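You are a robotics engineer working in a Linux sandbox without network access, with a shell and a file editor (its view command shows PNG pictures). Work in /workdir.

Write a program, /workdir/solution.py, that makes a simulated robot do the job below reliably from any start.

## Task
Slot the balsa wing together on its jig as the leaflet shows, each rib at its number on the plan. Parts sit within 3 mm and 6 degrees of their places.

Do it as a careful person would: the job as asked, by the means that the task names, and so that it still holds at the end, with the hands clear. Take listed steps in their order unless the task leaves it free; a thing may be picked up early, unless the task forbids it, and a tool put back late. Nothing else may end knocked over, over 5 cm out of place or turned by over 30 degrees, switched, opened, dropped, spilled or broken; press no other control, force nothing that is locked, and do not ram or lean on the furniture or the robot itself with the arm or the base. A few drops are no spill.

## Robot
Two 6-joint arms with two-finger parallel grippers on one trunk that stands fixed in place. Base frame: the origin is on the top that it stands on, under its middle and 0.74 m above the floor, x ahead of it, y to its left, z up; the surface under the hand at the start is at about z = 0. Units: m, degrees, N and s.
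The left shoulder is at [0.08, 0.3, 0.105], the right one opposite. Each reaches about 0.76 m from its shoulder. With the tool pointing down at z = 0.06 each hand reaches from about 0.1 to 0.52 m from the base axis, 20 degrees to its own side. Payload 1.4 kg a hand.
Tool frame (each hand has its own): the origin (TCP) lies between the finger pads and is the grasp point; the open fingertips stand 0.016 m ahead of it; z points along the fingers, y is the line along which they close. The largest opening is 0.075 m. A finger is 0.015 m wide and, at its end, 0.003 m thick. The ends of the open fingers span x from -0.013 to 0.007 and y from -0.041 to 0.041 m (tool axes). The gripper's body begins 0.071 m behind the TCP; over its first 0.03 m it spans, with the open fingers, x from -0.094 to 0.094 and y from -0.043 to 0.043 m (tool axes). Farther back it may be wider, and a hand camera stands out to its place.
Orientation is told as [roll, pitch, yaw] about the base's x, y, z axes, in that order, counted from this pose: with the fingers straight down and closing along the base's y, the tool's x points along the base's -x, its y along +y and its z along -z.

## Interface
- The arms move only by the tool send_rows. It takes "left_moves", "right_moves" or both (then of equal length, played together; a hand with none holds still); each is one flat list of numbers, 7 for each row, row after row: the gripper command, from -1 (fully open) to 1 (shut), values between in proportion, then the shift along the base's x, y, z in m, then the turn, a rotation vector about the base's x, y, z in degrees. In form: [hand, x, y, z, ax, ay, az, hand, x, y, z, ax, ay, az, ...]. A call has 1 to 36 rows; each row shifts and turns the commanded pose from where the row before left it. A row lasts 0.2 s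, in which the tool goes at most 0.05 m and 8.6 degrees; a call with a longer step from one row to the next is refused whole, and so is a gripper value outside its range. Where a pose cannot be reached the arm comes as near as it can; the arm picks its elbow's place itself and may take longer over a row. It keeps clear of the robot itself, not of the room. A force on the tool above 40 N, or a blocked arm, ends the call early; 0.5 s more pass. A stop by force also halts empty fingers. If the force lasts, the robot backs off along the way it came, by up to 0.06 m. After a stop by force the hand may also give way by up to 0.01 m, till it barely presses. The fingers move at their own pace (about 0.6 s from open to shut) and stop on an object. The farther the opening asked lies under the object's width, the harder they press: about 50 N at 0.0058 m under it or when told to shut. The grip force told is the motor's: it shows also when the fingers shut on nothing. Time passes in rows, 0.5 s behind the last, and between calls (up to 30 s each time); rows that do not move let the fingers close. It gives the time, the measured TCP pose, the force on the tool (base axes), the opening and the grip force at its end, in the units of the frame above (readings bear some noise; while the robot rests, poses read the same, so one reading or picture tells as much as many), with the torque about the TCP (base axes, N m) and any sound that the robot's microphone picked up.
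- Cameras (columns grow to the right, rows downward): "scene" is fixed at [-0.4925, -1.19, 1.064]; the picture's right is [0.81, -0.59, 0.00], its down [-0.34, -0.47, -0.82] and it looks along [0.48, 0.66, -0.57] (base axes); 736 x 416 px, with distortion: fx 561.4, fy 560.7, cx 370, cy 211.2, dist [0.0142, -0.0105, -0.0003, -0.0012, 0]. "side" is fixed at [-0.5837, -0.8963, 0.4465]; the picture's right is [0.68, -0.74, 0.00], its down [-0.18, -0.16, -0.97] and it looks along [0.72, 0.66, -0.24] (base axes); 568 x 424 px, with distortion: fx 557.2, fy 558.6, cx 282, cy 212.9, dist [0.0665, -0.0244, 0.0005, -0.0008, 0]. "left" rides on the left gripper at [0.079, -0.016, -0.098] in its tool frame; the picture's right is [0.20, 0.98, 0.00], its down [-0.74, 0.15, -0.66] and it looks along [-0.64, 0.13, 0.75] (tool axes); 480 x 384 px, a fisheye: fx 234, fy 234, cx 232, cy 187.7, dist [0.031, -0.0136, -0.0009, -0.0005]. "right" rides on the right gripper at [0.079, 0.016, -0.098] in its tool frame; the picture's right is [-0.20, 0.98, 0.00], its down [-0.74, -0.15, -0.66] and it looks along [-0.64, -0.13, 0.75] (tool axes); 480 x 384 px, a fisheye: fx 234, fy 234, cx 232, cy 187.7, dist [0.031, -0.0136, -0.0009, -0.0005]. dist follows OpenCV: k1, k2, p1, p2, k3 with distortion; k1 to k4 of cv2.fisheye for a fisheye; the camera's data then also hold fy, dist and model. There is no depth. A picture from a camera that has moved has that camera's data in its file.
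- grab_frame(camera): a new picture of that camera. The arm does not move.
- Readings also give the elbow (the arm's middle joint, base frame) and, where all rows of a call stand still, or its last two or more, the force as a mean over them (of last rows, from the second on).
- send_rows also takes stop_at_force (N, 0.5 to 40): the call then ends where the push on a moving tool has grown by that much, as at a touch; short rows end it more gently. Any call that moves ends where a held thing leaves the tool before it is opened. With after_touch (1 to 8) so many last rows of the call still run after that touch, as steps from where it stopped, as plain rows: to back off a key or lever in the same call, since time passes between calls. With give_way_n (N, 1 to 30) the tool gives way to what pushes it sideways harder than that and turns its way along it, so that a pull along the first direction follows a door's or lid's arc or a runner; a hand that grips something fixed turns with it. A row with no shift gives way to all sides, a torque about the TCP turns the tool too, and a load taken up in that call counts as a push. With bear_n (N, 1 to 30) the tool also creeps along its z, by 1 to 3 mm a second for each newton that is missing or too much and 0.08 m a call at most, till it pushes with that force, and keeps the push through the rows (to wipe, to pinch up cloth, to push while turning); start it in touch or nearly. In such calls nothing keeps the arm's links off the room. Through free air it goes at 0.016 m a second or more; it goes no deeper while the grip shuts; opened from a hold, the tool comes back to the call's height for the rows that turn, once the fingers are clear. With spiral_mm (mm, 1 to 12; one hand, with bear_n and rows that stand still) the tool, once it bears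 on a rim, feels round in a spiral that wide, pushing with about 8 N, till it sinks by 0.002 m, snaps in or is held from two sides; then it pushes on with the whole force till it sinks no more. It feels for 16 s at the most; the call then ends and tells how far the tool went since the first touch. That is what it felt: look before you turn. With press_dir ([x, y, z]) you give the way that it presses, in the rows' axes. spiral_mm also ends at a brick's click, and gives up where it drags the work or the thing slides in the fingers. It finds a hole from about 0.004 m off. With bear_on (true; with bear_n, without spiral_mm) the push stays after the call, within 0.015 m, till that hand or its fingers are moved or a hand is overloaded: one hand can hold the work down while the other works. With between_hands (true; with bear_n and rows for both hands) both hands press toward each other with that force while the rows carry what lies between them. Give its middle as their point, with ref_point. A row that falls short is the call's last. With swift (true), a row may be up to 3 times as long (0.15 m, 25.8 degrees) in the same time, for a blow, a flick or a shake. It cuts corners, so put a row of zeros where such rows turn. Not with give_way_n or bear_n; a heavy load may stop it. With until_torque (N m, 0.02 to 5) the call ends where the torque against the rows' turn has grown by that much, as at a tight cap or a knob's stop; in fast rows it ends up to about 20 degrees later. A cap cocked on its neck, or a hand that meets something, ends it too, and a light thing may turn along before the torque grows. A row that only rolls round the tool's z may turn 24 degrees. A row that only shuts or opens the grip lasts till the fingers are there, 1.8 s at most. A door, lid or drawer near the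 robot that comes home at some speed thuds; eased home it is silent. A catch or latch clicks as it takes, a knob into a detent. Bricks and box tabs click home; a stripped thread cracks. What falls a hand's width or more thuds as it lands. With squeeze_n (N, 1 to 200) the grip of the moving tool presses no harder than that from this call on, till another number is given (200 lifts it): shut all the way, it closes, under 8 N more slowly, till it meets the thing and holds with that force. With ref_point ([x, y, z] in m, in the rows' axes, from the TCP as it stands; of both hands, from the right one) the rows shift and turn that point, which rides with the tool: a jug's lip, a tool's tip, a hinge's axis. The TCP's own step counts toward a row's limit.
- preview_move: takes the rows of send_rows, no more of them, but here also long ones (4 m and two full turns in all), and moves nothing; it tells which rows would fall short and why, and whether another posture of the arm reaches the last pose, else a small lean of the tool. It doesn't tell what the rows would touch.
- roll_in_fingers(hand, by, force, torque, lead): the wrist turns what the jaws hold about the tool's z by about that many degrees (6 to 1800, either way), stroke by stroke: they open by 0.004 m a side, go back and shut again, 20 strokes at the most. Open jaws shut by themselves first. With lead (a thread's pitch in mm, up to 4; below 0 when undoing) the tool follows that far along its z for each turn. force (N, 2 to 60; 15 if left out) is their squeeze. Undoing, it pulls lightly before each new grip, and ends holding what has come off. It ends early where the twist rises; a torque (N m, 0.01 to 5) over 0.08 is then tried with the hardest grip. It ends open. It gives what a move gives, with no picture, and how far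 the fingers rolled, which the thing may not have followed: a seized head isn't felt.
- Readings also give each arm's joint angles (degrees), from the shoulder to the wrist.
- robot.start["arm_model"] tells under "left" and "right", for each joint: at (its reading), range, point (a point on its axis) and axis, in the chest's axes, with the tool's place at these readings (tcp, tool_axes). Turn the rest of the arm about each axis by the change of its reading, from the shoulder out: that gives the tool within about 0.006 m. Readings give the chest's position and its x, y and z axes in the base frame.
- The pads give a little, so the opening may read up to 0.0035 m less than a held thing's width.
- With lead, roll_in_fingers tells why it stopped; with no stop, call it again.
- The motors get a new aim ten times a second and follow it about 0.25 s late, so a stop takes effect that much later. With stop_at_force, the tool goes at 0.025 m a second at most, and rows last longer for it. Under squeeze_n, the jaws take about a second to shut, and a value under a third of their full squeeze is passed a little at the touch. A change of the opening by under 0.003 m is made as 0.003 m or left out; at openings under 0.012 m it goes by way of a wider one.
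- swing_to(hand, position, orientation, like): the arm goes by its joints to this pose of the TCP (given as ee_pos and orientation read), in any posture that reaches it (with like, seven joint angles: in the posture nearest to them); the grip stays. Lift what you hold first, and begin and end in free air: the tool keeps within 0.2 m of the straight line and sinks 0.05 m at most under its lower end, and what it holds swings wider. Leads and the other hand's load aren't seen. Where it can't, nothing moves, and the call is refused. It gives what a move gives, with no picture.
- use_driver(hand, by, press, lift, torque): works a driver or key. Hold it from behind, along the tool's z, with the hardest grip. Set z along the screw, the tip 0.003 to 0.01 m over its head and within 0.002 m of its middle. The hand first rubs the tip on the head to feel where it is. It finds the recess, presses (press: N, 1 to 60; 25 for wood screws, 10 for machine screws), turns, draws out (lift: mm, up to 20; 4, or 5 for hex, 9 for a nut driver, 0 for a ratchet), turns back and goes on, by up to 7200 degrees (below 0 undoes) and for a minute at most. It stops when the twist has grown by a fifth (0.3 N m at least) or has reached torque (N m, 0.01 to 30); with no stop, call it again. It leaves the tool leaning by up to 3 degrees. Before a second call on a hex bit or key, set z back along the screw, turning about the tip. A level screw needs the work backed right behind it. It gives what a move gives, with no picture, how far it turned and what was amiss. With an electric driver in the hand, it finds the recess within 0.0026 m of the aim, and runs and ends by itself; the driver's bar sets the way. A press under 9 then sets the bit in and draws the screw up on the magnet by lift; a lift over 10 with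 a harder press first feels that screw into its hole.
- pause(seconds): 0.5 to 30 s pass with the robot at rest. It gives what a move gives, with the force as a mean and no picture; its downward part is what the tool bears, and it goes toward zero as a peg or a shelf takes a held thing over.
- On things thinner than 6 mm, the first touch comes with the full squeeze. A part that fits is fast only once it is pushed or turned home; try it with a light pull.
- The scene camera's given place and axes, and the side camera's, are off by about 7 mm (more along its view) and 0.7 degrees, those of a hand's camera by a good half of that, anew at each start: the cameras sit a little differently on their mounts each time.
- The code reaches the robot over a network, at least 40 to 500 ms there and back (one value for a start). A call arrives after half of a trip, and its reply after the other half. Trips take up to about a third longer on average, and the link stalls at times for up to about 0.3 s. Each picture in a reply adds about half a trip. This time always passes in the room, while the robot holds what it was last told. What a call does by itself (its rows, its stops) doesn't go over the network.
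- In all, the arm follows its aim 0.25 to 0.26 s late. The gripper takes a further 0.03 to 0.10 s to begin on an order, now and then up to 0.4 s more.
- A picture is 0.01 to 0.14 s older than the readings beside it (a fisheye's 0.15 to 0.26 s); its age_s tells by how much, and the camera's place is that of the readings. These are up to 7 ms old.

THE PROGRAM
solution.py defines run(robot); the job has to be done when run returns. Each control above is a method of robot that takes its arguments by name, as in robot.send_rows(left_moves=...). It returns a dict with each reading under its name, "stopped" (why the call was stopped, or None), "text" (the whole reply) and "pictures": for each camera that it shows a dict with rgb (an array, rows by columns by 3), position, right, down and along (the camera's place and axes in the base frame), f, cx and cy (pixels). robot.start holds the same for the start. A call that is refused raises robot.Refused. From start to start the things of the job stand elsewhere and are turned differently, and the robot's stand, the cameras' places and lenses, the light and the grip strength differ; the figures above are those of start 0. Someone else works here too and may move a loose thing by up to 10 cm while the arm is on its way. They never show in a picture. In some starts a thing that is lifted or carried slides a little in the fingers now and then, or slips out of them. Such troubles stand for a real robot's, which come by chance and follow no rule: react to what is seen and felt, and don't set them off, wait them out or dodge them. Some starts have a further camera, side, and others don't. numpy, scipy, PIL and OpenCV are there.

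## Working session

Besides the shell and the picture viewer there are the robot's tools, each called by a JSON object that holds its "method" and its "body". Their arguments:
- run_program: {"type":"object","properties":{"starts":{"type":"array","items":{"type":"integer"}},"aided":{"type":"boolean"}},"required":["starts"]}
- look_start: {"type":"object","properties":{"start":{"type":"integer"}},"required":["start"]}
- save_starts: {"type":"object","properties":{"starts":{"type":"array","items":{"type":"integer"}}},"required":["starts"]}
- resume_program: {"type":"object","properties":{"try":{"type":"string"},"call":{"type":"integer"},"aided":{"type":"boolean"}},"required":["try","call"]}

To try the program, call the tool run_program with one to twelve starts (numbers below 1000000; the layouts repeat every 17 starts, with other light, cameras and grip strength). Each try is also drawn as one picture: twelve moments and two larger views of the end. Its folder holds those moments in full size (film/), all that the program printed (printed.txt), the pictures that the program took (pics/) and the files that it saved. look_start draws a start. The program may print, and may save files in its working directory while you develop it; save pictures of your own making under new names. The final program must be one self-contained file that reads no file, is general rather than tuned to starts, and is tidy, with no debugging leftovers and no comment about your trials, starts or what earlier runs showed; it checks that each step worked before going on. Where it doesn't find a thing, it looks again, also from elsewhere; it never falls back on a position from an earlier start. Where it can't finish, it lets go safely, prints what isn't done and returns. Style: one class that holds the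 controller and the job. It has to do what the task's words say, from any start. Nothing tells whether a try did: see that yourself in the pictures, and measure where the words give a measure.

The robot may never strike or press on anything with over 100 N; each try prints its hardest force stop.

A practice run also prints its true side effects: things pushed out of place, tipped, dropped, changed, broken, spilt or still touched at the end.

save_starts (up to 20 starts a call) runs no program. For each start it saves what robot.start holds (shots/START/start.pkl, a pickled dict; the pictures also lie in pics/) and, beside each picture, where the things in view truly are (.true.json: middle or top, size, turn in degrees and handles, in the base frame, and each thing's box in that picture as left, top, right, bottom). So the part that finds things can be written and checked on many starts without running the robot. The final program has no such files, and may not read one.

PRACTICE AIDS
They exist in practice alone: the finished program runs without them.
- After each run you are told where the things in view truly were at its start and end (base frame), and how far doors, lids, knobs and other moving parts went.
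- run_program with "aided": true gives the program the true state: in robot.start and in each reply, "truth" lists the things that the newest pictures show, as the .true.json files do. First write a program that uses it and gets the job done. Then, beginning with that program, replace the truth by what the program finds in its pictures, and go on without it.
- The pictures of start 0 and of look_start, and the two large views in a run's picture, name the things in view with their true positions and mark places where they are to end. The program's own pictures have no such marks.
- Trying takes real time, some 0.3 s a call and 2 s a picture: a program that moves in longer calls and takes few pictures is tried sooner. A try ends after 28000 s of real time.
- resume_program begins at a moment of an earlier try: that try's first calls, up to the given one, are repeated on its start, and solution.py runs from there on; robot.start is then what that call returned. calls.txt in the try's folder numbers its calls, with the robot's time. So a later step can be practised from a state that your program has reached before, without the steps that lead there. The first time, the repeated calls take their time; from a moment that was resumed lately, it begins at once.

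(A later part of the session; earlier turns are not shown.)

```bash
cd /workdir && ls -la . dev tools runs && cat dev/kin.py dev/cam.py dev/ex.py
```

```text
.:
total 40
drwxr-xr-x  9 agent agent 4096 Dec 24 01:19 .
drwxr-xr-x 22 root  root  4096 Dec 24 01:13 ..
drwxr-xr-x  3 agent agent 4096 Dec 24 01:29 dev
drwxr-xr-x  2 agent agent 4096 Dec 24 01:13 pics
drwxr-xr-x 12 agent agent 4096 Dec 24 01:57 runs
drwxr-xr-x 19 agent agent 4096 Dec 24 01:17 shots
-rw-r--r--  1 agent agent 1099 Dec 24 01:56 solution.py
drwxr-xr-x  3 agent agent 4096 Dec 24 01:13 start0
drwxr-xr-x  2 agent agent 4096 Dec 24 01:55 tools
drwxr-xr-x  2 agent agent 4096 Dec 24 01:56 v

dev:
total 48
drwxr-xr-x 3 agent agent  4096 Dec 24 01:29 .
drwxr-xr-x 9 agent agent  4096 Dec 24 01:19 ..
drwxr-xr-x 2 agent agent  4096 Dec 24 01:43 __pycache__
-rw-r--r-- 1 agent agent  1181 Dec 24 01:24 cam.py
-rw-r--r-- 1 agent agent  2103 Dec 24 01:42 ex.py
-rw-r--r-- 1 agent agent  2195 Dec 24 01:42 kin.py
-rw-r--r-- 1 agent agent  6576 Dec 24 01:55 model.py
-rw-r--r-- 1 agent agent  3279 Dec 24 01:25 plan0.py
-rw-r--r-- 1 agent agent 11823 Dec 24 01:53 vis.py

runs:
total 48
drwxr-xr-x 12 agent agent 4096 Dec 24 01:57 .
drwxr-xr-x  9 agent agent 4096 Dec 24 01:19 ..
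drwxr-xr-x  4 agent agent 4096 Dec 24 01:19 002_start3
drwxr-xr-x  4 agent agent 4096 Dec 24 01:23 003_start3
drwxr-xr-x  4 agent agent 4096 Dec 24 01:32 004_start11
drwxr-xr-x  4 agent agent 4096 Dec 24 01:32 004_start12
drwxr-xr-x  4 agent agent 4096 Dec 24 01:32 004_start3
drwxr-xr-x  4 agent agent 4096 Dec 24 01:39 005_start3
drwxr-xr-x  4 agent agent 4096 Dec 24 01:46 006_start11
drwxr-xr-x  4 agent agent 4096 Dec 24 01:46 006_start12
drwxr-xr-x  4 agent agent 4096 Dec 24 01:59 007_start11
drwxr-xr-x  4 agent agent 4096 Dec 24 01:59 007_start12

tools:
total 44
drwxr-xr-x 2 agent agent 4096 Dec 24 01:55 .
drwxr-xr-x 9 agent agent 4096 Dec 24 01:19 ..
-rw-r--r-- 1 agent agent 2339 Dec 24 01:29 ba.py
-rw-r--r-- 1 agent agent 2311 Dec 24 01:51 fitfinger.py
-rw-r--r-- 1 agent agent 1896 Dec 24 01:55 fitjig.py
-rw-r--r-- 1 agent agent 1002 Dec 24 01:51 fitrib.py
-rw-r--r-- 1 agent agent 1693 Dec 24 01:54 fitstick.py
-rw-r--r-- 1 agent agent  426 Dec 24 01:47 lg.py
-rw-r--r-- 1 agent agent  782 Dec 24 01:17 mont.py
-rw-r--r-- 1 agent agent  533 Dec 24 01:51 prep.py
-rw-r--r-- 1 agent agent  545 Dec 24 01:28 show.py
import numpy as np
from scipy.spatial.transform import Rotation as Rot
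DOWN=np.diag([-1.,1,-1])
def rpy(r,p,y): return Rot.from_euler('xyz',[r,p,y],degrees=True).as_matrix()@DOWN
def torpy(R): return Rot.from_matrix(R@DOWN).as_euler('xyz',degrees=True)
def hat(v): return np.array([[0,-v[2],v[1]],[v[2],0,-v[0]],[-v[1],v[0],0]])
def expm(v):
    t=np.linalg.norm(v)
    if t<1e-12: return np.eye(3)
    K=hat(np.asarray(v)/t); return np.eye(3)+np.sin(t)*K+(1-np.cos(t))*K@K
def logm(R): return Rot.from_matrix(R).as_rotvec()
def pose(p=(0,0,0),R=np.eye(3)):
    T=np.eye(4); T[:3,:3]=R; T[:3,3]=p; return T
def inv(T): return pose(-T[:3,:3].T@T[:3,3],T[:3,:3].T)
def ortho(M):
    u,_,v=np.linalg.svd(M); return u@v
USED=[0,1,3,4,5,6]
class Kin:
    def __init__(s,start,h):
        m=start['arm_model'][h]; c=np.array(start['chest position'])
        s.q0=np.radians(m['at'])[USED]; s.lim=np.radians(m['range'])[USED]
        s.pt=np.array(m['point'])[USED]+c; a=np.array(m['axis'])[USED]; s.ax=a/np.linalg.norm(a,axis=1)[:,None]
        s.T0=pose(np.array(m['tcp'])+c,ortho(np.array(m['tool_axes']).T))
    def fk(s,q,jac=False):
        T=np.eye(4); P=[];A=[]
        for i in range(6):
            P.append(T[:3,:3]@s.pt[i]+T[:3,3]); A.append(T[:3,:3]@s.ax[i])
            R=expm(s.ax[i]*(q[i]-s.q0[i])); T=T@pose(s.pt[i]-R@s.pt[i],R)
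        T=T@s.T0
        if not jac: return T
        P=np.array(P);A=np.array(A)
        return T,np.vstack([np.cross(A,T[:3,3]-P).T,A.T]),P
    def ik(s,T,q=None,n=60):
        q=s.q0.copy() if q is None else q.copy()
        for _ in range(n):
            C,J,_p=s.fk(q,True)
            e=np.r_[T[:3,3]-C[:3,3],0.2*logm(T[:3,:3]@C[:3,:3].T)]
            if np.abs(e).max()<1e-6: return q,True
            J[3:]*=0.2
            d=np.linalg.solve(J.T@J+1e-5*np.eye(6),J.T@e); d*=min(1,0.4/np.abs(d).max())
            q=np.clip(q+d,s.lim[:,0],s.lim[:,1])
        return q,False
    def solve(s,T):
        W=T[:3,3]+T[:3,:3]@(s.T0[:3,:3].T@(s.pt[5]-s.T0[:3,3]))-s.pt[0]
        az=np.arctan2(W[1],W[0]); q=s.q0.copy(); q[0]=az*s.ax[0][2]
        for j6 in(0,1.5,-1.5):
            q[5]=j6; r,ok=s.ik(T,q,30)
            if ok: break
        return r,ok
import numpy as np, cv2
from kin import *
class Lens:
    def __init__(s,p):
        s.f=np.array([p['f'],p.get('fy',p['f'])],float); s.c=np.array([p['cx'],p['cy']],float); s.k=np.array(p['dist'],float)[:4]
        s.h,s.w=p['rgb'].shape[:2]
    def td(s,t):
        t2=t*t; k=s.k; return t*(1+t2*(k[0]+t2*(k[1]+t2*(k[2]+t2*k[3]))))
    def project(s,P):
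        r=np.hypot(P[...,0],P[...,1])+1e-12; t=np.minimum(np.arctan2(r,P[...,2]),1.5)
        return P[...,:2]*(s.td(t)/r)[...,None]*s.f+s.c
    def rays(s,uv):
        d=(np.asarray(uv,float)-s.c)/s.f; r=np.linalg.norm(d,axis=-1)+1e-12
        tt=np.linspace(0,1.5,600); t=np.interp(r,s.td(tt),tt)
        return np.concatenate([d*(np.sin(t)/r)[...,None],np.cos(t)[...,None]],-1)
def campose(p): return pose(p['position'],ortho(np.array([p['right'],p['down'],p['along']]).T))
def apply(T,P): return P@T[:3,:3].T+T[:3,3]
def rectify(p,T,o,ex,ey,w,h,lens=None,interp=cv2.INTER_CUBIC):
    j,i=np.meshgrid(np.arange(w),np.arange(h)); P=np.array(o)+j[...,None]*np.array(ex)+i[...,None]*np.array(ey)
    uv=(lens or Lens(p)).project(apply(inv(T),P)).astype(np.float32)
    return cv2.remap(p['rgb'],uv[...,0],uv[...,1],interp),uv
import numpy as np, pickle, time
from kin import *
class Ex:
    def __init__(s,robot):
        s.r=robot; s.last=robot.start; s.log=[dict(kind='start',r=robot.start)]
        s.K={h:Kin(robot.start,h) for h in('left','right')}
        s.q={h:s.K[h].ik(s.meas(h))[0] for h in s.K}
        s.g={'left':-1,'right':-1}
    def meas(s,h): return pose(s.last[h+'_ee_pos'],rpy(*s.last[h+'_orientation']))
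    def send(s,h,Ts,extra=0,**kw):
        C=s.K[h].fk(s.q[h]); rows=[]
        for T in Ts:
            rows+=[s.g[h],*(T[:3,3]-C[:3,3]),*np.degrees(logm(T[:3,:3]@C[:3,:3].T))]; C=T
        rows+=[s.g[h],0,0,0,0,0,0]*extra
        s.last=s.r.send_rows(**{h+'_moves':[float(x) for x in rows]},**kw)
        s.q[h]=s.K[h].ik(C,s.q[h])[0]
        s.log.append(dict(kind='move',h=h,cmd=C,q=s.q[h].copy(),r=s.last))
        if s.last['stopped'] or 'out of reach' in s.last['text']: print('STOP',s.last['stopped'],[l for l in s.last['text'].split(chr(10)) if 'reach' in l])
    def go(s,h,p,e,extra=3,v=0.04,w=8):
        T=pose(p,rpy(*e) if np.ndim(e)==1 else e); K=s.K[h]
        q,ok=K.solve(T)
        if not ok or np.any(q<K.lim[:,0]+0.01) or np.any(q>K.lim[:,1]-0.01): print('unreachable',h,p,e); return False
        n=1
        while True:
            Ts=[K.fk(s.q[h]+(q-s.q[h])*i/n) for i in range(n+1)]
            if all(np.linalg.norm(a[:3,3]-b[:3,3])<v and np.degrees(np.linalg.norm(logm(a[:3,:3]@b[:3,:3].T)))<w for a,b in zip(Ts,Ts[1:])): break
            n+=1
        Ts=Ts[1:]
        while len(Ts)>34: s.send(h,Ts[:30]); Ts=Ts[30:]
        s.send(h,Ts,extra); return True
    def grip(s,h,g,n=3,**kw):
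        s.g[h]=g; s.send(h,[],n,**kw)
    def pic(s,c,tag=''):
        r=s.r.grab_frame(camera=c); s.log.append(dict(kind='pic',cam=c,tag=tag,pic=r['pictures'][c],truth=r.get('truth'),last={k:v for k,v in s.last.items() if k not in('pictures','text')})); return r['pictures'][c]
    def view(s,h,p,e,tag=''):
        if s.go(h,p,e): s.pic(h,tag)
    def save(s): pickle.dump(s.log,open('log.pkl','wb'))
    def joints(s,h,qs,extra=0,**kw): s.send(h,[s.K[h].fk(q) for q in qs],extra,**kw)
```

```bash
cd /workdir && cat dev/vis.py dev/model.py
```

```text
import numpy as np, cv2
from kin import *
from cam import campose, apply, rectify
COLOURS=dict(table=(.50,.50,.50),paper=(1,1,1),board=(.45,.30,.20),blue=(.27,.46,.72),steel=(.68,.68,.66),rack=(.30,.30,.31),
    balsa=(1.05,.90,.62),ply=(.98,.74,.48),dowel=(.95,.72,.45),walnut=(.60,.39,.28),cedar=(.86,.49,.33),finger=(.33,.33,.34))
class Lens:
    def __init__(s,p):
        s.f=np.array([p['f'],p.get('fy',p['f'])],float); s.c=np.array([p['cx'],p['cy']],float); k=np.array(p['dist'],float)[:4]
        s.h,s.w=p['rgb'].shape[:2]
        s.th=np.linspace(0,np.pi,2000); t2=np.minimum(s.th,1.25)**2
        s.td=s.th*(1+t2*(k[0]+t2*(k[1]+t2*(k[2]+t2*k[3]))))
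        s.rows=int(s.c[1]+0.42*s.f[1])
        u,v=np.meshgrid(np.arange(2*s.w)/2-.25,np.arange(2*s.rows)/2-.25)
        s.fine=s.rays(np.stack([u,v],-1)).reshape(-1,3).T.astype(np.float32).copy()
    def project(s,P):
        r=np.hypot(P[...,0],P[...,1])+1e-12
        return P[...,:2]*(np.interp(np.arctan2(r,P[...,2]),s.th,s.td)/r)[...,None]*s.f+s.c
    def rays(s,uv):
        d=(np.asarray(uv,float)-s.c)/s.f; r=np.linalg.norm(d,axis=-1)+1e-12; t=np.interp(r,s.td,s.th)
        return np.concatenate([d*(np.sin(t)/r)[...,None],np.cos(t)[...,None]],-1)
def unit(v): return v/(np.linalg.norm(v,axis=-1,keepdims=True)+1e-15)
def spread(n):
    owner=np.repeat(np.arange(len(n)),n); return owner,np.arange(len(owner))-np.repeat(np.cumsum(n)-n,n)
def rect(a,b,c,d): return [(a,c),(b,c),(b,d),(a,d)]
def ring(a,b,r,n=16): return [(a+r*np.cos(t),b+r*np.sin(t)) for t in np.arange(n)*2*np.pi/n]
class Shape:
    def __init__(s): s.N=[];s.O=[];s.C=[];s.E=[];s.L=[]
    def face(s,loop,mat):
        s.N.append(unit(np.cross(loop-loop[0],np.roll(loop,-1,0)-loop[0]).sum(0))); s.O.append(loop.mean(0)); s.C.append(COLOURS[mat]); return len(s.N)-1
    def loft(s,mat,*pairs):
        for k,(A,B) in enumerate(pairs):
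            A=np.array(A,float)/1e3;B=np.array(B,float)/1e3
            if (np.cross(A,np.roll(A,-1,0)).sum(0)@(B-A).mean(0)>0)!=(k==0): A,B=A[::-1],B[::-1]
            if k==0: lo,hi=s.face(A[::-1],mat),s.face(B,mat)
            n=len(A); w=[s.face(np.array([A[i-1],A[i],B[i],B[i-1]]),mat) for i in range(n)]
            for i in range(n): s.E+=[(A[i-1],A[i],lo,w[i]),(B[i-1],B[i],hi,w[i]),(A[i],B[i],w[i],w[(i+1)%n])]
        return s
    def prism(s,mat,axis,lo,hi,*loops):
        return s.loft(mat,*[[np.insert(np.array(l,float),axis,v,1) for v in(lo,hi)] for l in loops])
    def box(s,mat,x,y,z): return s.prism(mat,2,*z,rect(*x,*y))
    def line(s,a,b,half=0): s.L.append((np.array(a)/1e3,np.array(b)/1e3,half/1e3)); return s
    def done(s):
        s.N,s.O,s.C=map(np.array,(s.N,s.O,s.C))
        s.A,s.B=(np.array([e[k] for e in s.E+s.L]) for k in(0,1)); s.ne=len(s.E)
        s.F=np.array([e[2:] for e in s.E]+[(1,1)]*len(s.L)); s.half=np.array([0]*s.ne+[l[2] for l in s.L])
        s.sharp=(s.N[s.F[:,0]]*s.N[s.F[:,1]]).sum(1)<0.85
        ln=np.linalg.norm(s.B-s.A,axis=1); s.D=unit(s.B-s.A)
        n=np.ceil(ln[:s.ne]/0.006+1e-9).astype(int); s.se,k=spread(n); d=(s.B-s.A)[s.se]/n[s.se,None]
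        s.seg=np.stack([s.A[s.se]+d*k[:,None],np.where((k+1==n[s.se])[:,None],s.B[s.se],s.A[s.se]+d*(k[:,None]+1))],1)
        n=np.ceil(ln/np.where(ln>0.03,0.004,0.002)-.3).astype(int).clip(1); s.pe,k=spread(n); s.pt=(k+.7)/(n[s.pe]+.4)
        s.P=s.A[s.pe]+(s.B-s.A)[s.pe]*s.pt[:,None]; s.pl=(ln/(n+.4))[s.pe]
        return s
def sample(im,uv):
    q=uv.astype(np.float32).reshape(len(uv),-1,2)
    return cv2.remap(im,q,None,cv2.INTER_CUBIC,borderMode=cv2.BORDER_REPLICATE).reshape(uv.shape[:-1]+im.shape[2:])
METRIC=np.array([[1/3,1/3,1/3],[1.6,0,-1.6],[1.2,-2.4,1.2]],np.float32)
GAM=2.2
LIGHT=(255*((np.arange(256)+8)/255)**GAM).astype(np.float32)
def dens(a): return np.log(a+.05)/GAM
class View:
    def __init__(s,pic,lens,blur=0.9,blocked=None):
        s.lens=lens; s.rgb=pic['rgb'][:lens.rows]; s.im=cv2.GaussianBlur(LIGHT[s.rgb],(0,0),0.5); s.blur=blur
        u,v=np.meshgrid(np.arange(lens.w),np.arange(lens.rows))
        s.open=(np.hypot(u-lens.c[0],v-lens.c[1])<1.03*lens.f[0])
        s.open[:2]=s.open[-2:]=False; s.open[:,:2]=s.open[:,-2:]=False
        if blocked is not None: s.open&=blocked[:lens.rows]==0
        s.white=200.
    def render(s,bodies,up):
        """bodies: name -> (shape, pose in the camera); up: the vertical in the camera."""
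        L=s.lens; W,H=2*L.w,2*L.rows; segs=[];own=[];planes=[np.zeros((1,3))];cols=[np.array([COLOURS['table']])]; s.first={}; s.front={}; s.bodies=dict(bodies); nf=1
        for name,(sh,T) in bodies.items():
            N=sh.N@T[:3,:3].T; d=(N*apply(T,sh.O)).sum(1); front=d<-1e-6
            uv=2*L.project(apply(T,sh.seg))+.5
            for k in(0,1):
                f=sh.F[sh.se,k]; segs.append(uv[front[f]]); own.append(f[front[f]]+nf)
            planes.append(N/np.minimum(d,-1e-6)[:,None]); cols.append(sh.C*(0.62+0.38*(N@up))[:,None])
            s.first[name]=nf; s.front[name]=front; nf+=len(N)
        segs,own,planes,cols=map(np.concatenate,(segs,own,planes,cols)); s.cols=cols
        r=np.ceil(np.sort(segs[:,:,1],1)).clip(0,H).astype(int); i,k=spread(r[:,1]-r[:,0]); row=r[i,0]+k; a,b=segs[i,0],segs[i,1]
        x=np.ceil(a[:,0]+(row-a[:,1])*(b[:,0]-a[:,0])/(b[:,1]-a[:,1])).clip(0,W).astype(int)
        key=np.sort((own[i]*H+row)*(W+1)+x); n=key[1::2]-key[::2]; fr,x0=np.divmod(key[::2],W+1); f,row=np.divmod(fr,H)
        px=np.arange(n.sum())+np.repeat(row*W+x0-np.cumsum(n)+n,n); planes=planes.astype(np.float32)
        near=sum(np.repeat(planes[f,k],n)*L.fine[k][px] for k in range(3))
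        z=np.zeros(W*H,np.float32); np.maximum.at(z,px,near); top=near>=z[px]
        lab=np.zeros(W*H,np.int32); lab[px[top]]=np.repeat(f.astype(np.int32),n)[top]; s.label=lab.reshape(H,W)
        syn=cv2.resize(np.take(LIGHT[(cols*s.white).astype(int)],s.label,0),(L.w,L.rows),interpolation=cv2.INTER_AREA)
        s.syn=cv2.GaussianBlur(syn,(0,0),np.hypot(s.blur,.5))
    def at(s,im,uv,k=1):
        return im[((uv[...,1]+.5)*k).astype(int).clip(0,im.shape[0]-1),((uv[...,0]+.5)*k).astype(int).clip(0,im.shape[1]-1)]
    def frame(s,sh,T,i):
        P=apply(T,sh.P[i]); uv=s.lens.project(P); t=s.lens.project(P+(sh.D[sh.pe[i]]*sh.pl[i,None])@T[:3,:3].T*.01)-uv
        return P,uv,t*100,unit(t[:,::-1]*[1,-1])
    def profile(s,im,uv,t,n,reach):
        ss=np.arange(-reach,reach+.1,1.)
        return sample(im,uv[:,None,None]+t[:,None,None]*np.array([-.3,0,.3])[:,None,None]+n[:,None,None]*ss[:,None]).mean(1).clip(0)
    def marks(s,name):
        """The body's edge samples that show in the drawing, with the step of colour expected at each."""
        sh,T=s.bodies[name]; fr=s.front[name][sh.F]; isline=np.arange(len(fr))>=sh.ne
        i=np.nonzero((fr.any(1)&(sh.sharp|~fr.all(1)|isline))[sh.pe])[0]
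        P,uv,t,n=s.frame(sh,T,i); ok=s.at(s.open,uv)&(np.linalg.norm(t,axis=1)>.8)
        line=isline[sh.pe[i]]; w=np.where(line,6,.45)[:,None]
        own=[((s.at(s.label,uv+k*n*w,2)-s.first[name])[:,None]==sh.F[sh.pe[i]]).any(1) for k in(-1,1)]
        both=fr.all(1)[sh.pe[i]]; differ=s.at(s.label,uv-n*w,2)!=s.at(s.label,uv+n*w,2)
        ok&=np.where(both,own[0]&own[1],own[0]^own[1])&(differ|line)
        i,uv,t,n,line=(a[ok] for a in(i,uv,t,n,line))
        if not len(i): return None
        pr=s.profile(s.syn,uv,t,n,2); step=pr[:,3]-pr[:,1]; jump=(dens(pr[:,4])-dens(pr[:,0]))@METRIC.T
        dirn=unit(step@METRIC.T@METRIC*.35+step); y=((pr[:,2:]-pr[:,:-2])*dirn[:,None]).sum(2)
        y=np.log(y.clip(.01)); curv=2*y[:,1]-y[:,0]-y[:,2]; bias=np.where(line,0,.5*(y[:,2]-y[:,0])/curv.clip(.02))
        ok=line|((np.linalg.norm(jump,axis=1)>.17)&(abs(bias)<.7)&(curv>.1))
        return dict(i=i[ok],line=line[ok],jump=jump[ok],dirn=dirn[ok],bias=bias[ok]) if ok.sum()>3 else None
    def find(s,sh,T,m,reach):
        """Candidate places of each mark along its normal: offsets, their quality, and the rows that tie them to a twist."""
        i=m['i']; P,uv,t,n=s.frame(sh,T,i); reach=int(np.ceil(reach))
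        g=np.stack([((s.lens.project(P+e*1e-5)-uv)*n).sum(1)/1e-5 for e in T[:3,:3].T],1)
        pr=s.profile(s.im,uv,t,n,reach+2)
        y=((pr[:,2:]-pr[:,:-2])*m['dirn'][:,None]).sum(2)
        lg=dens(pr)@METRIC.T; seen=lg[:,4:]-lg[:,:-4]; e=m['jump'][:,None]
        q=(2*(seen*e).sum(2)/((seen**2).sum(2)+(e**2).sum(2)+.004)).clip(0)**2
        ln=m['line']
        if ln.any():
            half=abs((g[ln]*np.cross(sh.D[sh.pe[i[ln]]],[0,0,1])).sum(1))*sh.half[sh.pe[i[ln]]]; red=dens(s.im[...,0])+2
            a=[s.profile(red,uv[ln]+k*n[ln]*half[:,None],t[ln],n[ln],reach+3) for k in(-1,1)]
            r=[(b[:,4:]+b[:,:-4])/2-b[:,2:-2] for b in a]; slope=sum(abs(b[:,4:]-b[:,:-4]) for b in a)[:,1:-1]
            y[ln]=(r[0]+r[1])*100+5; r=[(b[:,1:-1]/.04).clip(0,1) for b in r]
            q[ln]=((r[0]+r[1])/2)**1.5*(slope<.25)*(y[ln][:,1:-1]<70)
        peak=(y[:,1:-1]>y[:,:-2])&(y[:,1:-1]>=y[:,2:]); y=np.log(y.clip(.01))
        off=np.arange(-reach,reach+1)+.5*(y[:,2:]-y[:,:-2])/(2*y[:,1:-1]-y[:,2:]-y[:,:-2]).clip(.02)
        q=q*peak*(q>.15)*s.at(s.open,uv[:,None]+n[:,None]*np.arange(-reach,reach+1)[:,None])
        k=np.argsort(-q,1)[:,:2+(reach>4)+(reach>12)]
        return dict(J=np.hstack([g,np.cross(sh.P[i],g)]),off=np.take_along_axis(off,k,1)-m['bias'][:,None],q=np.take_along_axis(q,k,1),
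                    size=np.linalg.norm(t,axis=1).clip(0,4)/4,uv=uv,n=n)
    def align(s,name,cov,T0=None,rng=np.random.default_rng(0)):
        """Fit the body's pose in the camera, starting from the belief (T0, cov; twists in the body's axes)."""
        sh,T=s.bodies[name]; T=T0=T if T0 is None else T0; m=s.marks(name)
        if m is None: return None
        root=np.linalg.cholesky(cov+1e-14*np.eye(6)); c=s.find(sh,T,m,2)
        sig=np.percentile(np.linalg.norm(c['J']@root,axis=1),85); u=np.zeros(6)
        for rep in range(3 if sig>.4 else 0):
            c=s.find(sh,T,m,min(3*sig+2,40)); k=rng.permutation(len(c['q']))[:500]
            A=(c['J'][k]@root).astype(np.float32); off=(c['off'][k]+(A@u)[:,None]).T.astype(np.float32); q=(c['q']*c['size'][:,None])[k].T.astype(np.float32)
            U=rng.normal(size=(64,6))*1.2; U[0]=u; AA=(A[:,:,None]*A[:,None]).reshape(-1,36)
            for tau in np.geomspace(max(sig*.6,1.),.6,9):
                d=off-(U.astype(np.float32)@A.T)[:,None]; w=q*np.exp(-np.minimum(d*d/np.float32(2*tau*tau),30)); score=w.max(1).sum(1)-(U*U).sum(1)*.5
                w/=(w.sum(1,keepdims=True)+.3)*np.float32(tau*tau)
                U=np.linalg.solve((w.sum(1)@AA).reshape(-1,6,6)+np.eye(6),((w*off).sum(1)@A)[...,None])[...,0]
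            new=U[score.argmax()]; moved=abs(A@(new-u)).mean(); u=new; T=bump(T0,root@u)
            if moved<.7: break
        grp=np.unique(sh.pe[m['i']]*100+(sh.pt[m['i']]*np.linalg.norm(sh.B-sh.A,axis=1)[sh.pe[m['i']]]/.04).astype(int),return_inverse=True)[1]
        for rep in range(2):
            c=s.find(sh,T,m,2); ii=np.arange(len(grp)); A=c['J']@root; d=np.zeros(6); scale=np.linalg.norm(c['J'][:,:3],axis=1)
            for it in range(4):
                r=c['off']-(A@d)[:,None]; w=c['q']/(1+(r/.7)**2)**2; k=w.argmax(1); hit=w[ii,k]; off=c['off'][ii,k]
                w=hit*c['size']; w=w/(.25**2+np.bincount(grp,w)[grp]*(.12**2+(scale*5e-5)**2))
                d=np.linalg.solve(A.T@(A*w[:,None])+np.eye(6),A.T@(w*off)-u)
            if rep==0: u=u+d; T=bump(T0,root@u)
        J=c['J']; solid=~m['line']
        return dict(T=T,H=J.T@(J*w[:,None]),b=J.T@(w*off),best=bump(T,root@d),chi=np.linalg.norm(u+d),n=c['size'][solid].sum(),match=(hit*c['size'])[solid].sum()/(c['size'][solid].sum()+1e-9),
                    i=m['i'],uv=c['uv']+c['n']*off[:,None],nrm=c['n'],w=w,hit=hit,res=off-A@d,line=m['line'])
def bump(T,x): return T@pose(x[:3],expm(x[3:]))
def twist(T): return np.r_[T[:3,3],logm(T[:3,:3])]
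from vis import *
G=dict(bx0=-60,bx1=135.6,by0=-211.8,by1=191.8,xr=44,le=-31.3,te=81.85,tes=4.5,tew=22.2,
 rsx0=-37.5,rsx1=62.2,rsy0=169.4,rsy1=181.4,rsh=24, tsx0=3,tsx1=27,tsy0=-203.6,tsy1=-195.6,tsh=8,
 py0=140,py1=-100,pw=5,pgm=3,pgr=2.5,pt=6,ph=9,pc=2,pch=2,p1x=105,p1y=100,p2x=79,p2y=-140,pinr=2,pinh=10)
G.update(bx0=-59.8,bx1=135.4,by0=-211.5,by1=191.6,xr=46,le=-31.27,te=81.85,tes=4.50,tew=22.15,rsx0=-38,rsx1=62,rsy0=168.7,rsy1=180.2,rsh=22,tsx0=2,tsx1=28,tsy0=-203.1,tsy1=-194.9,tsh=5.8,py0=140,py1=-100,pw=5,pgm=2.75,pgr=2.3,pt=6.4,ph=8,pc=1.3,pch=1.3,p1x=106.1,p1y=100,p2x=79.1,p2y=-140,pinr=2.45,pinh=10.1)
def jig(g=G):
    g=type('g',(),g); s=Shape()
    s.box('paper',(g.bx0,g.bx1),(g.by0,g.by1),(0,12)); s.C[2:]=[COLOURS['board']]*4
    s.box('blue',(g.rsx0,g.rsx1),(g.rsy0,g.rsy1),(12,12+g.rsh)).box('blue',(g.tsx0,g.tsx1),(g.tsy0,g.tsy1),(12,12+g.tsh))
    for y in(g.py0,g.py1):
        for x,gap in((0,g.pgm),(g.xr,g.pgr)):
            s.box('steel',(x-gap,x+gap),(y-1.5,y+1.5),(12,15.5))
            for k in(-1,1):
                s.prism('blue',1,y-g.pw,y+g.pw,[(x+k*(gap+a),12+b) for a,b in((0,0),(g.pt,0),(g.pt,g.ph),(g.pc,g.ph),(0,g.ph-g.pch))])
    for x,y in((g.p1x,g.p1y),(g.p2x,g.p2y)): s.prism('steel',2,12,12+g.pinh,ring(x,y,g.pinr,12)).loft('steel',([(*p,12+g.pinh) for p in ring(x,y,g.pinr,12)],[(*p,12+g.pinh2) for p in ring(x,y,g.pinr2,12)]))
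    for k in range(8): s.line((-37,160-40*k,12),(104-4.5*k,160-40*k,12),1.55)
    for x,h,e in((0,2.55,-174),(g.xr,2.05,-174),(g.le,4.05,-160)): s.line((x,167,12),(x,e,12),h)
    for x in(g.te,g.te+g.tew): s.line((x+4*g.tes,160,12),(x-4*g.tes,-160,12))
    return s.done()
GF=dict(xn=6.5,xn2=6.5,z0=16,z1=-9,z2=-50.5,z3=-60,f0=-5.8,f1=-25,f2=-62,i0=-.8,j0=-.8,i1=0.5,i2=3,j1=.5,j2=3,o0=1.8,o1=7,o2=24,o3=25)
def finger(s,g,k,half=0):
    g=type('g',(),g)
    st=[[(x,k*(y+half),z) for x,y in((n,i),(n,o),(f,min(o,t)),(f,j))] for z,n,f,i,j,o,t in((g.z0,g.xn,g.f0,g.i0,g.j0,g.o0,9),(g.z1,g.xn,g.f1,g.i1,g.j1,g.o1,9),(g.z2,g.xn2,g.f2,g.i2,g.j2,g.o2,30),(g.z3,g.xn2,-90,g.i2,g.j2,g.o3,30))]
    for a,b in zip(st,st[1:]): s.loft('finger',(a,b))
    return s
def fingers(gap,g=GF):
    s=Shape()
    for k in(-1,1): finger(s,g,k,gap*500)
    return s.done()
XN={'left':pose([.0789,-.0156,-.0985],ortho(np.array([[.203,-.738,-.643],[.979,.153,.134],[0,-.657,.754]]))),'right':pose([.0789,.0156,-.0985],ortho(np.array([[-.203,-.738,-.643],[.979,-.153,-.134],[0,-.657,.754]])))}
GK=dict(kx0=-42,kx1=62,ky=148,r1=-19,r2=50,rw=5,rh=8,rg=1.8,ry=148)
ORDER=[4,7,2,9,5,1,8,3,6]
def ribrack(g=GK):
    g=type('g',(),g); s=Shape().box('rack',(g.kx0,g.kx1),(-g.ky,g.ky),(0,6))
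    ys=[-g.ry]+[33*k+d for k in range(-4,5) for d in(-g.rg,g.rg)]+[g.ry]
    for x in(g.r1,g.r2):
        for a,b in zip(ys[::2],ys[1::2]): s.box('blue',(x-g.rw,x+g.rw),(a,b),(6,6+g.rh))
    return s.done()
def rib0(n):
    t=105-4.5*(n-1)
    return Shape().prism('ply',1,-1.5,1.5,[(-38,0),(t,0),(t,7),(t/2,18),(4,24),(4,16),(-4,16),(-4,24),(-16,22),(-27,15),(-27,4),(-38,4)]).done()
GF.update(xn2=6.1,z1=-10.9,z2=-52.7,z3=-61,f0=-6,f1=-29.2,f2=-68,i0=0,j0=0,i1=0.8,i2=3.7,j1=0.8,j2=3.9,o0=2.73,o1=7.54,o2=25.4,o3=25.4)
COLOURS['finger']=(.26,.26,.26)
GR=dict(th=1.5,nx=-38,lip=-35.8,liph=9,cb=2.5,cw=-26.5,ch=15,h1=19,h2=22,h3=23.8,tw=3.6,tc=1.2,tb=16,h4=24,a1=23,a2=21,a3=17.5,a4=13,a5=7.5,t1=105,mw=3.2,mh=7,mc=1.2,rw2=2.7,rh2=5.5,rc=1.2,rx=46,o1x=-15,o1z=10,o2x=33,o2z=10,orr=3,tbz=0.01)
def rib(n,g=GR):
    g=type('g',(),g); t=g.t1-4.5*(n-1)
    def notch(x,w,h,c): return [(x-w-c,0),(x-w,c),(x-w,h),(x+w,h),(x+w,c),(x+w+c,0)]
    o=[(g.nx,0)]+notch(0,g.mw,g.mh,g.mc)+notch(g.rx,g.rw2,g.rh2,g.rc)+[(t,g.tbz),(t,g.a5),(t*.8,g.a4),(t*.6,g.a3),(t*.4,g.a2),(t*.2,g.a1),(g.tw+g.tc,g.h4),(g.tw,g.h4-g.tc),(g.tw,g.tb),(-g.tw,g.tb),(-g.tw,g.h3-g.tc),(-g.tw-g.tc,g.h3),(-12,g.h2),(-20,g.h1),(g.cw,g.ch),(g.cw,g.cb),(g.lip,g.cb),(g.lip,g.liph),(g.nx,g.liph)]
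    return Shape().prism('ply',1,-g.th,g.th,o,ring(g.o1x,g.o1z,g.orr,8),ring(g.o2x,g.o2z,g.orr,8)).done()
GS=dict(b1=95,b2=-100,bw=7,bx0=-14,bx1=180,lx0=75,lx1=91,lh=5,cl=6,cw=7,cg=.5,chh=5,mt=2.5,mh=14,md=7,rt=2,rh=11,rd=5.5,sw=1.8,sc=1.5,y0=168,y1=-175,kw=3,kh=3,dr=4,d0=168,d1=-162,tw=3,th=8,
  ef=81.85,ew=22.15,eh=7,eh2=7,en=87.3,enw=1.8,e0=168,e1=-162,hr=2.8,hx=94.85,rx=32,ry=0,dx=64,dy=-8.5,tx=98,ty=-8.5,ex=56.7,ey=-5.5)
def spar(t,h,d,g):
    o=[(g.y1,0)]+[p for y in(-100,140) for p in((y-g.kw,0),(y,g.kh),(y+g.kw,0))]+[(g.y0,0),(g.y0,h)]
    for y in range(160,-161,-40): o+=[(y+g.sw+g.sc,h),(y+g.sw,h-g.sc),(y+g.sw,d),(y-g.sw,d),(y-g.sw,h-g.sc),(y-g.sw-g.sc,h)]
    return o+[(g.y1,h)]
def sticks(g=GS):
    g=type('g',(),g); r=Shape(); out={}
    for y in(g.b1,g.b2):
        r.box('rack',(g.bx0,g.bx1),(y-g.bw,y+g.bw),(0,12))
        for x,t in((0,2.5),(32,2),(64,4),(98,3)):
            for k in(-1,1): r.box('blue',(x+k*(t+g.cg),x+k*(t+g.cg+g.cw)),(y-g.cl,y+g.cl),(12,12+g.chh))
    out['rack']=r.box('rack',(g.lx0,g.lx1),(g.b2+g.bw,g.b1-g.bw),(0,g.lh)).done(),np.eye(4)
    at=lambda x,y:pose([x/1e3,y/1e3,.012])
    out['main']=Shape().prism('walnut',0,-g.mt,g.mt,spar(g.mt,g.mh,g.md,g)).done(),at(0,0)
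    out['rear']=Shape().prism('balsa',0,-g.rt,g.rt,spar(g.rt,g.rh,g.rd,g)).done(),at(g.rx,g.ry)
    out['dowel']=Shape().prism('dowel',1,g.d1,g.d0,ring(0,4,g.dr,16)).done(),at(g.dx,g.dy)
    out['top']=Shape().box('cedar',(-g.tw,g.tw),(g.d1,g.d0),(0,g.th)).done(),at(g.tx,g.ty)
    f=lambda y:(g.ef+y*.1125,y)
    o=[(g.ef+g.ew+y*.1125,y) for y in(g.e1,g.e0)]+[f(g.e0)]
    for y in range(160,-160,-40): o+=[f(y+g.enw),(g.en+y*.1125,y+g.enw),(g.en+y*.1125,y-g.enw),f(y-g.enw)]
    o+=[f(-160+g.enw),(g.en-18,-160+g.enw),(g.en-18,g.e1)]
    out['edge']=Shape().prism('balsa',2,0,g.eh,o,*[ring(g.hx+y*.1125,y,g.hr,8) for y in(100,-140)]).done(),at(g.ex,g.ey)@pose(R=expm([0,0,np.radians(g.ea)]))@pose([-.093,0,0])
    return out
GS.update(b1=94.99,b2=-105.07,bw=7.83,bx0=-13.75,bx1=182.02,lx0=74,lx1=94,lh=3.70,cl=5.80,cw=5.62,chh=3.63,mt=2.53,mh=14.13,md=7.17,rt=1.99,rh=11.11,rd=5.59,sw=1.68,sc=1.55,kh=4,dy=-8,ty=-8,ex=150,ey=-5.5,ea=6.4)
G.update(pinh=9,pinh2=11,pinr2=1.2)
GT=dict(y0=-163,xa=86,xb=-37,h=16,s1=2.9,s2=2.4,sy=-176,**{f'{c}{i}':v for i,p in enumerate([(84,-170),(78,-178.6),(60,-188.3),(34,-193.6),(14,-194),(-10.5,-191),(-26,-184),(-34.3,-174.4)]) for c,v in zip('uv',p)})
def tip(g=GT):
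    o=[(g['xb'],g['y0'])]+[p for x,w in((0,g['s1']),(46,g['s2'])) for p in((x-w,g['y0']),(x-w,g['sy']),(x+w,g['sy']),(x+w,g['y0']))]+[(g['xa'],g['y0'])]+[(g[f'u{i}'],g[f'v{i}']) for i in range(8)]
    return Shape().prism('balsa',2,0,g['h'],o).done()
```

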